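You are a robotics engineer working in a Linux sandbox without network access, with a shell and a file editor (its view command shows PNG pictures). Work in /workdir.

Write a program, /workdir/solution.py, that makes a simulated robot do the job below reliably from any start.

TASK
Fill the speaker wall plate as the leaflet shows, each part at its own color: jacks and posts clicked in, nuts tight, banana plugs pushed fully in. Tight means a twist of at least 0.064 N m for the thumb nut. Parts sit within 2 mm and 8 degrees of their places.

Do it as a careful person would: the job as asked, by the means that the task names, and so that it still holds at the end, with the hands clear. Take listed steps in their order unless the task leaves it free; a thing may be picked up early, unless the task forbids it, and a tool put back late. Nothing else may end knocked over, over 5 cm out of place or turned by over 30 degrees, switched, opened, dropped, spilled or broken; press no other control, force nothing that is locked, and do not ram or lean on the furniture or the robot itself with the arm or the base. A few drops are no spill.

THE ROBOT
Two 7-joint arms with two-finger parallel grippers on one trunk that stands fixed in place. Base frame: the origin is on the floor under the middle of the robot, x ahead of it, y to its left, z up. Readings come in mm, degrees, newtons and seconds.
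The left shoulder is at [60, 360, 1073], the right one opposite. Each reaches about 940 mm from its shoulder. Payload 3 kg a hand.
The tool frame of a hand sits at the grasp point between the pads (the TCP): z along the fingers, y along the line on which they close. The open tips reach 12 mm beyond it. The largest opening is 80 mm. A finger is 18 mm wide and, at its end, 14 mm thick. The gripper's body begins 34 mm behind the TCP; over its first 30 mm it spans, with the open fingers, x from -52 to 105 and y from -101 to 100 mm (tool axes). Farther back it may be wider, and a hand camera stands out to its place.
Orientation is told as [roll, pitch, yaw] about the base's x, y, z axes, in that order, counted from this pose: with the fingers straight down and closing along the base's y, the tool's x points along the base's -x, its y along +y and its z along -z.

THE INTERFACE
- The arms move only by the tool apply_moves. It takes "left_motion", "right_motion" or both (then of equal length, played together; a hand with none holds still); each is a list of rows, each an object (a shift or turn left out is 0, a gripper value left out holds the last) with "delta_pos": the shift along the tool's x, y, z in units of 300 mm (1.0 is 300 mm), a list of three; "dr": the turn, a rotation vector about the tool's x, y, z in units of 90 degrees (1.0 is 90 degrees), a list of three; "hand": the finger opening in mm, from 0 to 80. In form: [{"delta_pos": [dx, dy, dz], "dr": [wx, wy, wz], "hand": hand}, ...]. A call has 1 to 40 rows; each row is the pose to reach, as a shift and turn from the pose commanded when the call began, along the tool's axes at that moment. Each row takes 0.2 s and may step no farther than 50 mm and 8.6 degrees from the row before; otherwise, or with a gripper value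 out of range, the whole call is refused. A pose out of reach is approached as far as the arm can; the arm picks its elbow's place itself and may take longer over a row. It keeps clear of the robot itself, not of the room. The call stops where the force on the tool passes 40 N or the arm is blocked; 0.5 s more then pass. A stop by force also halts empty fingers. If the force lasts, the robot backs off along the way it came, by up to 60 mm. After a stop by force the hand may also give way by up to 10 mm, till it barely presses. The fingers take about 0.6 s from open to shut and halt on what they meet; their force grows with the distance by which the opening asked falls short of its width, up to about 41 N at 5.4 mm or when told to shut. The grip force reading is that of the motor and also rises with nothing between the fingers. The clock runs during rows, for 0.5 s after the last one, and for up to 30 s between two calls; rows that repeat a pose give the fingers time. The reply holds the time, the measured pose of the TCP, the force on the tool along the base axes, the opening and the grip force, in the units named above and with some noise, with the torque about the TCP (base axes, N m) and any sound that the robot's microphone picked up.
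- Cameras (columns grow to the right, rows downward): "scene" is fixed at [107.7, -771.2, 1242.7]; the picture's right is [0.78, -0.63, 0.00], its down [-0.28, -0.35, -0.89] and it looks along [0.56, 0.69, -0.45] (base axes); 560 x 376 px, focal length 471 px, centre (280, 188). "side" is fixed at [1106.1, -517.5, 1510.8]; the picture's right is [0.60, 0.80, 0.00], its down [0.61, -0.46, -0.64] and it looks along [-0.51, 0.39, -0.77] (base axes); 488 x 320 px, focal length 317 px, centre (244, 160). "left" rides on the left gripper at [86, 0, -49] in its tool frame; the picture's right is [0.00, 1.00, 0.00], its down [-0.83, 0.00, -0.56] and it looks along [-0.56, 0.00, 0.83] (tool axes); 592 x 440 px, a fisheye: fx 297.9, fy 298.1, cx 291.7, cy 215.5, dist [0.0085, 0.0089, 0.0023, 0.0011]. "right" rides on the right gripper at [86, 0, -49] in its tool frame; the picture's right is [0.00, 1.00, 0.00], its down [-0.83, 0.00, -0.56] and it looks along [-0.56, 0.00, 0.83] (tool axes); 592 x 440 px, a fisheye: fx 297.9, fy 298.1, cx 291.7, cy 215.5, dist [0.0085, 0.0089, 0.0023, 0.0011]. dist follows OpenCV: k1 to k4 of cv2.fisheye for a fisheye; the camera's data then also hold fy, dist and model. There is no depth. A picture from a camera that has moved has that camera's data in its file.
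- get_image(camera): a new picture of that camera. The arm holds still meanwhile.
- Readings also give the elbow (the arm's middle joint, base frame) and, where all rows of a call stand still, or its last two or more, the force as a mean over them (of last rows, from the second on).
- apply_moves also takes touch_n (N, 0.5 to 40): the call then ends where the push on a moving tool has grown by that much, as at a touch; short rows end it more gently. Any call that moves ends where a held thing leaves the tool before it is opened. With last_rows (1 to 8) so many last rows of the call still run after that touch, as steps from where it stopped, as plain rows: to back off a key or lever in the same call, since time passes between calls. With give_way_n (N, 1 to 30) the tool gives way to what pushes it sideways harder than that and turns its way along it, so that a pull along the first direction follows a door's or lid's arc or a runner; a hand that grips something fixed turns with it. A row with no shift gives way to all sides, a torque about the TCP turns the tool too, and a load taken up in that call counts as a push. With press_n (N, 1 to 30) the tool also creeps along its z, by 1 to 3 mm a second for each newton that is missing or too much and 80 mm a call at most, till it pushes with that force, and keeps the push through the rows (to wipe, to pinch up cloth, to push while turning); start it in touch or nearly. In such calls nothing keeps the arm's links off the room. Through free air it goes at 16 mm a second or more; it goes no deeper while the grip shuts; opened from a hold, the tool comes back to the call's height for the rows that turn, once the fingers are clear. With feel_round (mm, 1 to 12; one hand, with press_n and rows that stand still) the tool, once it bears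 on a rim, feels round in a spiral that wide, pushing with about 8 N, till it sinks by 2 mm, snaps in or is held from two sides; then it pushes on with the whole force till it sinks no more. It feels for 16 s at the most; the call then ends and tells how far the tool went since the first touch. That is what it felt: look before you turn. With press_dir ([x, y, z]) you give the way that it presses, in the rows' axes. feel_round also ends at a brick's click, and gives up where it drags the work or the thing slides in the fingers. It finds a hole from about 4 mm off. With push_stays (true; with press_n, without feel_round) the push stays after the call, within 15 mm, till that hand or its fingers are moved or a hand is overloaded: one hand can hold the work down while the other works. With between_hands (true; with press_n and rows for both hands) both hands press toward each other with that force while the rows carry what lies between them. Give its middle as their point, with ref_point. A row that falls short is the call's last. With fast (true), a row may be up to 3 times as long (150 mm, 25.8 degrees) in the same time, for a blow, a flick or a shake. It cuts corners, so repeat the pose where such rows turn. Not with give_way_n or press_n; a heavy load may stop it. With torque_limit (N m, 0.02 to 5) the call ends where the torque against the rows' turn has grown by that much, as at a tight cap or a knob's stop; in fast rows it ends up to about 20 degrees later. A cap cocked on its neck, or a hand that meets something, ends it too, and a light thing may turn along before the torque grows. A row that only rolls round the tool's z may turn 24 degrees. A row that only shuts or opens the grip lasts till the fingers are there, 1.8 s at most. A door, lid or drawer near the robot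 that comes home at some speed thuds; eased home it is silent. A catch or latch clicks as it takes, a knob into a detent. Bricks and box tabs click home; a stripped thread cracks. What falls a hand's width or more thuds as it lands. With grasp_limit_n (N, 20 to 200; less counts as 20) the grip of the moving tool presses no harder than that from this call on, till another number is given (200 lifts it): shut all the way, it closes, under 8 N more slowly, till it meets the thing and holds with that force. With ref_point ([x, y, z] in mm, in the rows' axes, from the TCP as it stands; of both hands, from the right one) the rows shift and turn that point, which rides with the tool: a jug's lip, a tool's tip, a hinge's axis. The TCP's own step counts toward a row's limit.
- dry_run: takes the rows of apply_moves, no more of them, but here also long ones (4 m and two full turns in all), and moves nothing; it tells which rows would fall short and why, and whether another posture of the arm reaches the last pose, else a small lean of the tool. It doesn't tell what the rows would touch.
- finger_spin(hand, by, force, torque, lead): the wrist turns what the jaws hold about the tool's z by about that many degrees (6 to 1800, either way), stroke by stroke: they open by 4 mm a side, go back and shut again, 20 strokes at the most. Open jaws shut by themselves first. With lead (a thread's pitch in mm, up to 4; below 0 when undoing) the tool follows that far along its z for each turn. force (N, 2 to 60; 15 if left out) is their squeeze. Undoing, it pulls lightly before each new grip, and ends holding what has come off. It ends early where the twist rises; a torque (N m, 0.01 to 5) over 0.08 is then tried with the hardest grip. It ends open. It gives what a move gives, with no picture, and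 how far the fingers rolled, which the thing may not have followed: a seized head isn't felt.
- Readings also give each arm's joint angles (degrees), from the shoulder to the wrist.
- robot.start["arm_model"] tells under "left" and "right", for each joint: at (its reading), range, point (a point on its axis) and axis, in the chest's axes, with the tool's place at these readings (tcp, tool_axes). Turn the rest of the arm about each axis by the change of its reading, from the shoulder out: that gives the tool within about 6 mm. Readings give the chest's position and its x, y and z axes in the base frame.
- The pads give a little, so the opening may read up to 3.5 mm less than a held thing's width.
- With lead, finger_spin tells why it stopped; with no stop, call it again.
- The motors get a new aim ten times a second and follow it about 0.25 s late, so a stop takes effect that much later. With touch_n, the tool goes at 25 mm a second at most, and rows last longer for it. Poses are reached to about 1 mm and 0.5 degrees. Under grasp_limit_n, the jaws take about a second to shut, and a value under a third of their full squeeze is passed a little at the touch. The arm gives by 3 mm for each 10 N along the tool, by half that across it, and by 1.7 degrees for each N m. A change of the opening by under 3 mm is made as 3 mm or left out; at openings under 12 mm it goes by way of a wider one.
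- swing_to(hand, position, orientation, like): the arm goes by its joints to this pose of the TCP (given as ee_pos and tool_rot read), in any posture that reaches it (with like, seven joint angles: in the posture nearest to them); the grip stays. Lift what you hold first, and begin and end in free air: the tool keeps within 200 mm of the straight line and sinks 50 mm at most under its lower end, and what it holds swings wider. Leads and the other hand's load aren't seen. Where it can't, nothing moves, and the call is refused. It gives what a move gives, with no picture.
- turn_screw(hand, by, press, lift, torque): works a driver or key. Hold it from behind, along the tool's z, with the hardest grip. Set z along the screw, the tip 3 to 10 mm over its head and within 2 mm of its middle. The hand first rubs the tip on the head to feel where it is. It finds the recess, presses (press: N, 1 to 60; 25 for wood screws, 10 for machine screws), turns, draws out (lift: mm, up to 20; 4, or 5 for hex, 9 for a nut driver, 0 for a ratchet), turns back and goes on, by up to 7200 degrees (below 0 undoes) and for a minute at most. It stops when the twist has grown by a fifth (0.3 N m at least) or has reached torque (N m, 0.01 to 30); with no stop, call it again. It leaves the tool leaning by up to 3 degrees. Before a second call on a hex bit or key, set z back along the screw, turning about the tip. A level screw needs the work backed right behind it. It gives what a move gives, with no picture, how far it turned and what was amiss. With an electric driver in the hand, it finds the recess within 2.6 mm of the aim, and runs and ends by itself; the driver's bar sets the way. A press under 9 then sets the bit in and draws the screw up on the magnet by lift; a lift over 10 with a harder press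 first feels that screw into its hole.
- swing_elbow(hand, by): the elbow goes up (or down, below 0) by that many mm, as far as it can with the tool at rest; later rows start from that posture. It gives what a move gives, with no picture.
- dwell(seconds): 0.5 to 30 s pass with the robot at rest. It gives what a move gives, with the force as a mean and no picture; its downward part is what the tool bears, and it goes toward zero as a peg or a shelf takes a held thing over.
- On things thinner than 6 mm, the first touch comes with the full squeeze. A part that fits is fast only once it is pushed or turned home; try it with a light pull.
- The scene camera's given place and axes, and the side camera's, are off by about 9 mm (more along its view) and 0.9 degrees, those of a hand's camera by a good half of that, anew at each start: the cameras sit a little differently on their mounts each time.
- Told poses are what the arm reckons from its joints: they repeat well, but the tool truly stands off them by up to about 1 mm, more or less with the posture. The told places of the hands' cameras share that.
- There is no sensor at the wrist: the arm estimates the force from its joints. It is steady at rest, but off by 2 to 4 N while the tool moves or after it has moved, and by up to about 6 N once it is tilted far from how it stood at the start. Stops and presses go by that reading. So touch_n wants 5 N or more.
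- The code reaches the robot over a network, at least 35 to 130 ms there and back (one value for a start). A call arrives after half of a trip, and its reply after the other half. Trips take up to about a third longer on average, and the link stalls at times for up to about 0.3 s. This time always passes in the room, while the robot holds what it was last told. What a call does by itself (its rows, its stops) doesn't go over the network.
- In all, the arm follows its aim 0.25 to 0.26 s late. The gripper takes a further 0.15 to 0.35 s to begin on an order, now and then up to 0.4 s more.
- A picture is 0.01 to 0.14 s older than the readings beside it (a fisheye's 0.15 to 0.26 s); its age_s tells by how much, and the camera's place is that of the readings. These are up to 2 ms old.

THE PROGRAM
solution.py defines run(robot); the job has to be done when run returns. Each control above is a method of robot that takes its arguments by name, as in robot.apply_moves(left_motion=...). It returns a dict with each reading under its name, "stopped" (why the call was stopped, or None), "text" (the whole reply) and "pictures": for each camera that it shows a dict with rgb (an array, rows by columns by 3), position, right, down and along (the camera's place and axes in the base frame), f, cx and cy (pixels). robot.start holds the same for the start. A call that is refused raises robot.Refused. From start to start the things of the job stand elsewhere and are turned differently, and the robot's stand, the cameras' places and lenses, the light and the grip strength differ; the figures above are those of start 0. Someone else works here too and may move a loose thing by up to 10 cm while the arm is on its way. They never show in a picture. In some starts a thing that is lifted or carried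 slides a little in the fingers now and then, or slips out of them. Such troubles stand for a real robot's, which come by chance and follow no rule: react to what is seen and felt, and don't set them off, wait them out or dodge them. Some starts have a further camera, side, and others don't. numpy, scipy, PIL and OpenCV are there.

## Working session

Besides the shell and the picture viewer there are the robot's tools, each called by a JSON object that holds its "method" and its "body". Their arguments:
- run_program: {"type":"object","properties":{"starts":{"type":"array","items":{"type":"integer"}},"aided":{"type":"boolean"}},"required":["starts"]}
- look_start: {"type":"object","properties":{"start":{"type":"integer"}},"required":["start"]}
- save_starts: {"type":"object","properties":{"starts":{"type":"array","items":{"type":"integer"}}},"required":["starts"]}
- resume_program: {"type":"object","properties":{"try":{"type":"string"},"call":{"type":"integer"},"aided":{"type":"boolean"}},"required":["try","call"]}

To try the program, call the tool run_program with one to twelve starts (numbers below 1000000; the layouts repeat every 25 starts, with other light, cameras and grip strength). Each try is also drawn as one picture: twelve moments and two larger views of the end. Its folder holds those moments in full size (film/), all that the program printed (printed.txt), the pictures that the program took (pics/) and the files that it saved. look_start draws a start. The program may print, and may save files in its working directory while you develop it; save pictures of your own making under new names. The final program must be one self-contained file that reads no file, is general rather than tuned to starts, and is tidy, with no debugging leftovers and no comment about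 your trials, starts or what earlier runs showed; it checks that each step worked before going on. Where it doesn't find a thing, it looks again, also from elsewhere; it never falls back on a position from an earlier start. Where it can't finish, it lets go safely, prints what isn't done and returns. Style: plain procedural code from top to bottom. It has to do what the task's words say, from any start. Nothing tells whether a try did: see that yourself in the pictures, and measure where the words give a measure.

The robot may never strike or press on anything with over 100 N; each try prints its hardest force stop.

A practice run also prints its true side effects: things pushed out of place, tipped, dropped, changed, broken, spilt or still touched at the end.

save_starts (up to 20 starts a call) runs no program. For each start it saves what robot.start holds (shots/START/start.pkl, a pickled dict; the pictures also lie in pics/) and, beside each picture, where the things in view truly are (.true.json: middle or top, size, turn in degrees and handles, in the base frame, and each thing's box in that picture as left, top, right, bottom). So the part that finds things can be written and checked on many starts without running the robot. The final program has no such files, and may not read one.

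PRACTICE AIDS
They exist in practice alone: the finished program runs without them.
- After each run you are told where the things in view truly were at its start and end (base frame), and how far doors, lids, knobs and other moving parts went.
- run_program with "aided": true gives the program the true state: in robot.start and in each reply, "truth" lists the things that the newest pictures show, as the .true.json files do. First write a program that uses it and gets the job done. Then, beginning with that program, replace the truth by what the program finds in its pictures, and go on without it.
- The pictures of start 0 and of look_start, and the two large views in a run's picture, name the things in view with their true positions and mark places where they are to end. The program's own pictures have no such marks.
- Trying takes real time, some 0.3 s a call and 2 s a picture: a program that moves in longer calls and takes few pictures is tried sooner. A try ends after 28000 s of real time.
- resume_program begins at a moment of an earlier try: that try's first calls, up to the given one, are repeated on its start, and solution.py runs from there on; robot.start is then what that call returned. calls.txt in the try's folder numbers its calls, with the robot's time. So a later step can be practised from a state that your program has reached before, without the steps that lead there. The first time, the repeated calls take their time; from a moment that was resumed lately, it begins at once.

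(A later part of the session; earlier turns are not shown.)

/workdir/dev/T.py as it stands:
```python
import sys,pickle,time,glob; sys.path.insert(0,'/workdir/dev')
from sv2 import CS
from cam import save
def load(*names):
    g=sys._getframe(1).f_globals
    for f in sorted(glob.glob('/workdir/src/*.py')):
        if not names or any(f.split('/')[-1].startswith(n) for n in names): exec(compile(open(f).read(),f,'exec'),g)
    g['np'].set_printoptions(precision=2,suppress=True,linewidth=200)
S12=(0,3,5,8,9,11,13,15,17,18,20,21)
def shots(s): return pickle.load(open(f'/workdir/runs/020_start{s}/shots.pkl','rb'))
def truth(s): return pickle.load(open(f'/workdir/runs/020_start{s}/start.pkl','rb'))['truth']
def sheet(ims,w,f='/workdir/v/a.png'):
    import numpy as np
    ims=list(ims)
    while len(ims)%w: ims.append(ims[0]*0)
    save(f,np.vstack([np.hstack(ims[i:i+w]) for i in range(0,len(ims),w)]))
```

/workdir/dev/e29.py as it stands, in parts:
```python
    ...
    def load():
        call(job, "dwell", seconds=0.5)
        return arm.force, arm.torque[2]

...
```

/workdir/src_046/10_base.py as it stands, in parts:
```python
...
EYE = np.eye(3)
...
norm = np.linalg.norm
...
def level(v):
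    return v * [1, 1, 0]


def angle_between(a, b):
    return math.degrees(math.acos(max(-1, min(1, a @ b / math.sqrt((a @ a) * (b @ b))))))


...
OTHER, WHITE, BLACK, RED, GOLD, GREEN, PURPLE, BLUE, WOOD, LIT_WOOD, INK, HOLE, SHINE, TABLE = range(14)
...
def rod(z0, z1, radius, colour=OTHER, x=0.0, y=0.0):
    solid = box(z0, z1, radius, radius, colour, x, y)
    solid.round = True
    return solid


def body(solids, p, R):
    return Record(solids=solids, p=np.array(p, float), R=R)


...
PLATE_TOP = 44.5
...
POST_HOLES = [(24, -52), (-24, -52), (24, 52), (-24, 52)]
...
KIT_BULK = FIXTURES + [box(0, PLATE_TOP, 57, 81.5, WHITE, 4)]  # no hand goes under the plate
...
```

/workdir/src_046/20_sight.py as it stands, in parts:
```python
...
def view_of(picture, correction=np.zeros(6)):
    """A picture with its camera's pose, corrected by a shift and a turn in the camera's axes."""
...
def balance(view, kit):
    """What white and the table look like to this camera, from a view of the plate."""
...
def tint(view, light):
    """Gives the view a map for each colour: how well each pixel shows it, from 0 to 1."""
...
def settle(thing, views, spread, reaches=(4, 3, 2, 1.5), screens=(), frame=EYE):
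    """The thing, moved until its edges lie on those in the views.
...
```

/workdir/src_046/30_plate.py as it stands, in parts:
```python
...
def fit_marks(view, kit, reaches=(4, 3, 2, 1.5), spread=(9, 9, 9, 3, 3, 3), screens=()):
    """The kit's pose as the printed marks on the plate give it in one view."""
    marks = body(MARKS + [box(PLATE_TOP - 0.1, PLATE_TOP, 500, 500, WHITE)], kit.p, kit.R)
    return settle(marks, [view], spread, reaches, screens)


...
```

```bash
cd /workdir/dev && cat > z11.py <<'EOF'
from V import *
import os,json
from PIL import Image
def pic(f):
    d=json.load(open(f[:-4]+'.json')); d['rgb']=np.array(Image.open(f).convert('RGB')); return view_of(d)
D='/workdir/runs/046_start305'; kit=body(KIT_BULK,[536,-140,740.],EYE)
fs=sorted((f for f in glob.glob(D+'/pics/*.png') if 'left' in f or 'right' in f),key=lambda f:int(os.path.basename(f).split('_')[0]))
c=kit.p+50*Z
over=[(f,v) for f in fs for v in [pic(f)] if norm(level(v.eye-c))<150 and angle_between(v.axes[:,2],c-v.eye)<35]
cols=[RED,BLACK,RED,BLACK]
def stack(h,col):
    s=[rod(0,7.8,10.65,WHITE),rod(8.4,17.6,8.6,col),rod(17.9,33.7,8.75,col),rod(33.7,34.4,8.6,SHINE)]
    return body(s,kit.p+[*h,PLATE_TOP],EYE)
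stacks=[stack(h,k) for h,k in zip(POST_HOLES,cols)]
views=[]
for f,v in over[-9:]:
    v=tint(v,balance(v,kit))
    m=fit_marks(v,kit,(8,6,4,3,2,1.5),screens=stacks)
    # move the camera so that the marks lie where the plate truly is
    R=kit.R@m.R.T; v=Record(**{**vars(v),'eye':kit.p+R@(v.eye-m.p),'axes':R@v.axes})
    print(os.path.basename(f),'marks match %.2f'%m.match,np.round(v.eye-kit.p))
    if m.match>0.5: views.append(v)
for h,s in zip(POST_HOLES,stacks):
    for sub in (views,views[::2],views[1::2]):
        g=settle(body(s.solids[:3],s.p,s.R),sub,(2,2,0.3,1,1,0.01),screens=[t for t in stacks if t is not s])
        print(h,'post middle offset',np.round(g.p+9*g.R[:,2]-s.p-9*Z,2),'nut',np.round(g.p+26*g.R[:,2]-s.p-26*Z,2),'tilt %.1f match %.2f'%(angle_between(Z,g.R[:,2]),g.match))
EOF
python3 z11.py
```

```text
803_right.png marks match 0.89 [-93.   3. 173.]
861_right.png marks match 0.76 [-52. -86. 200.]
871_right.png marks match 0.79 [-57. -80. 202.]
889_right.png marks match 0.26 [-50.   7. 190.]
896_right.png marks match 0.88 [-46.   4. 202.]
916_right.png marks match 0.74 [-100.  -87.  198.]
923_right.png marks match 0.69 [-104.  -80.  202.]
941_right.png marks match 0.89 [-84.  -8. 197.]
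951_right.png marks match 0.89 [-95.   5. 202.]
(24, -52) post middle offset [-0.02 -1.47 -0.8 ] nut [-0.05 -1.32 -0.8 ] tilt 0.5 match 0.41
(24, -52) post middle offset [ 0.23 -1.47 -0.95] nut [ 0.12 -1.39 -0.95] tilt 0.5 match 0.44
(24, -52) post middle offset [-0.96 -0.89 -0.17] nut [-0.81 -0.87 -0.18] tilt 0.5 match 0.39
(-24, -52) post middle offset [-0.29 -1.11 -0.94] nut [-0.56 -0.62 -0.94] tilt 1.9 match 0.43
(-24, -52) post middle offset [-0.37 -1.09 -0.75] nut [-0.68 -0.6  -0.76] tilt 2.0 match 0.44
(-24, -52) post middle offset [-0.27 -1.11 -0.67] nut [-0.56 -0.65 -0.68] tilt 1.8 match 0.43
(24, 52) post middle offset [-0.64 -0.54 -0.25] nut [ 0.09  0.09 -0.27] tilt 3.2 match 0.53
(24, 52) post middle offset [-0.59 -0.29  0.02] nut [-0.2  -0.31  0.01] tilt 1.3 match 0.53
(24, 52) post middle offset [-0.32 -0.27 -0.08] nut [-0.25 -0.38 -0.08] tilt 0.5 match 0.49
(-24, 52) post middle offset [ 0.47 -0.95 -0.32] nut [ 0.52  0.02 -0.35] tilt 3.3 match 0.46
(-24, 52) post middle offset [ 0.47 -0.84 -0.39] nut [ 0.53  0.12 -0.41] tilt 3.2 match 0.45
(-24, 52) post middle offset [ 0.58 -0.97 -0.22] nut [ 0.17 -0.54 -0.23] tilt 2.0 match 0.45
```

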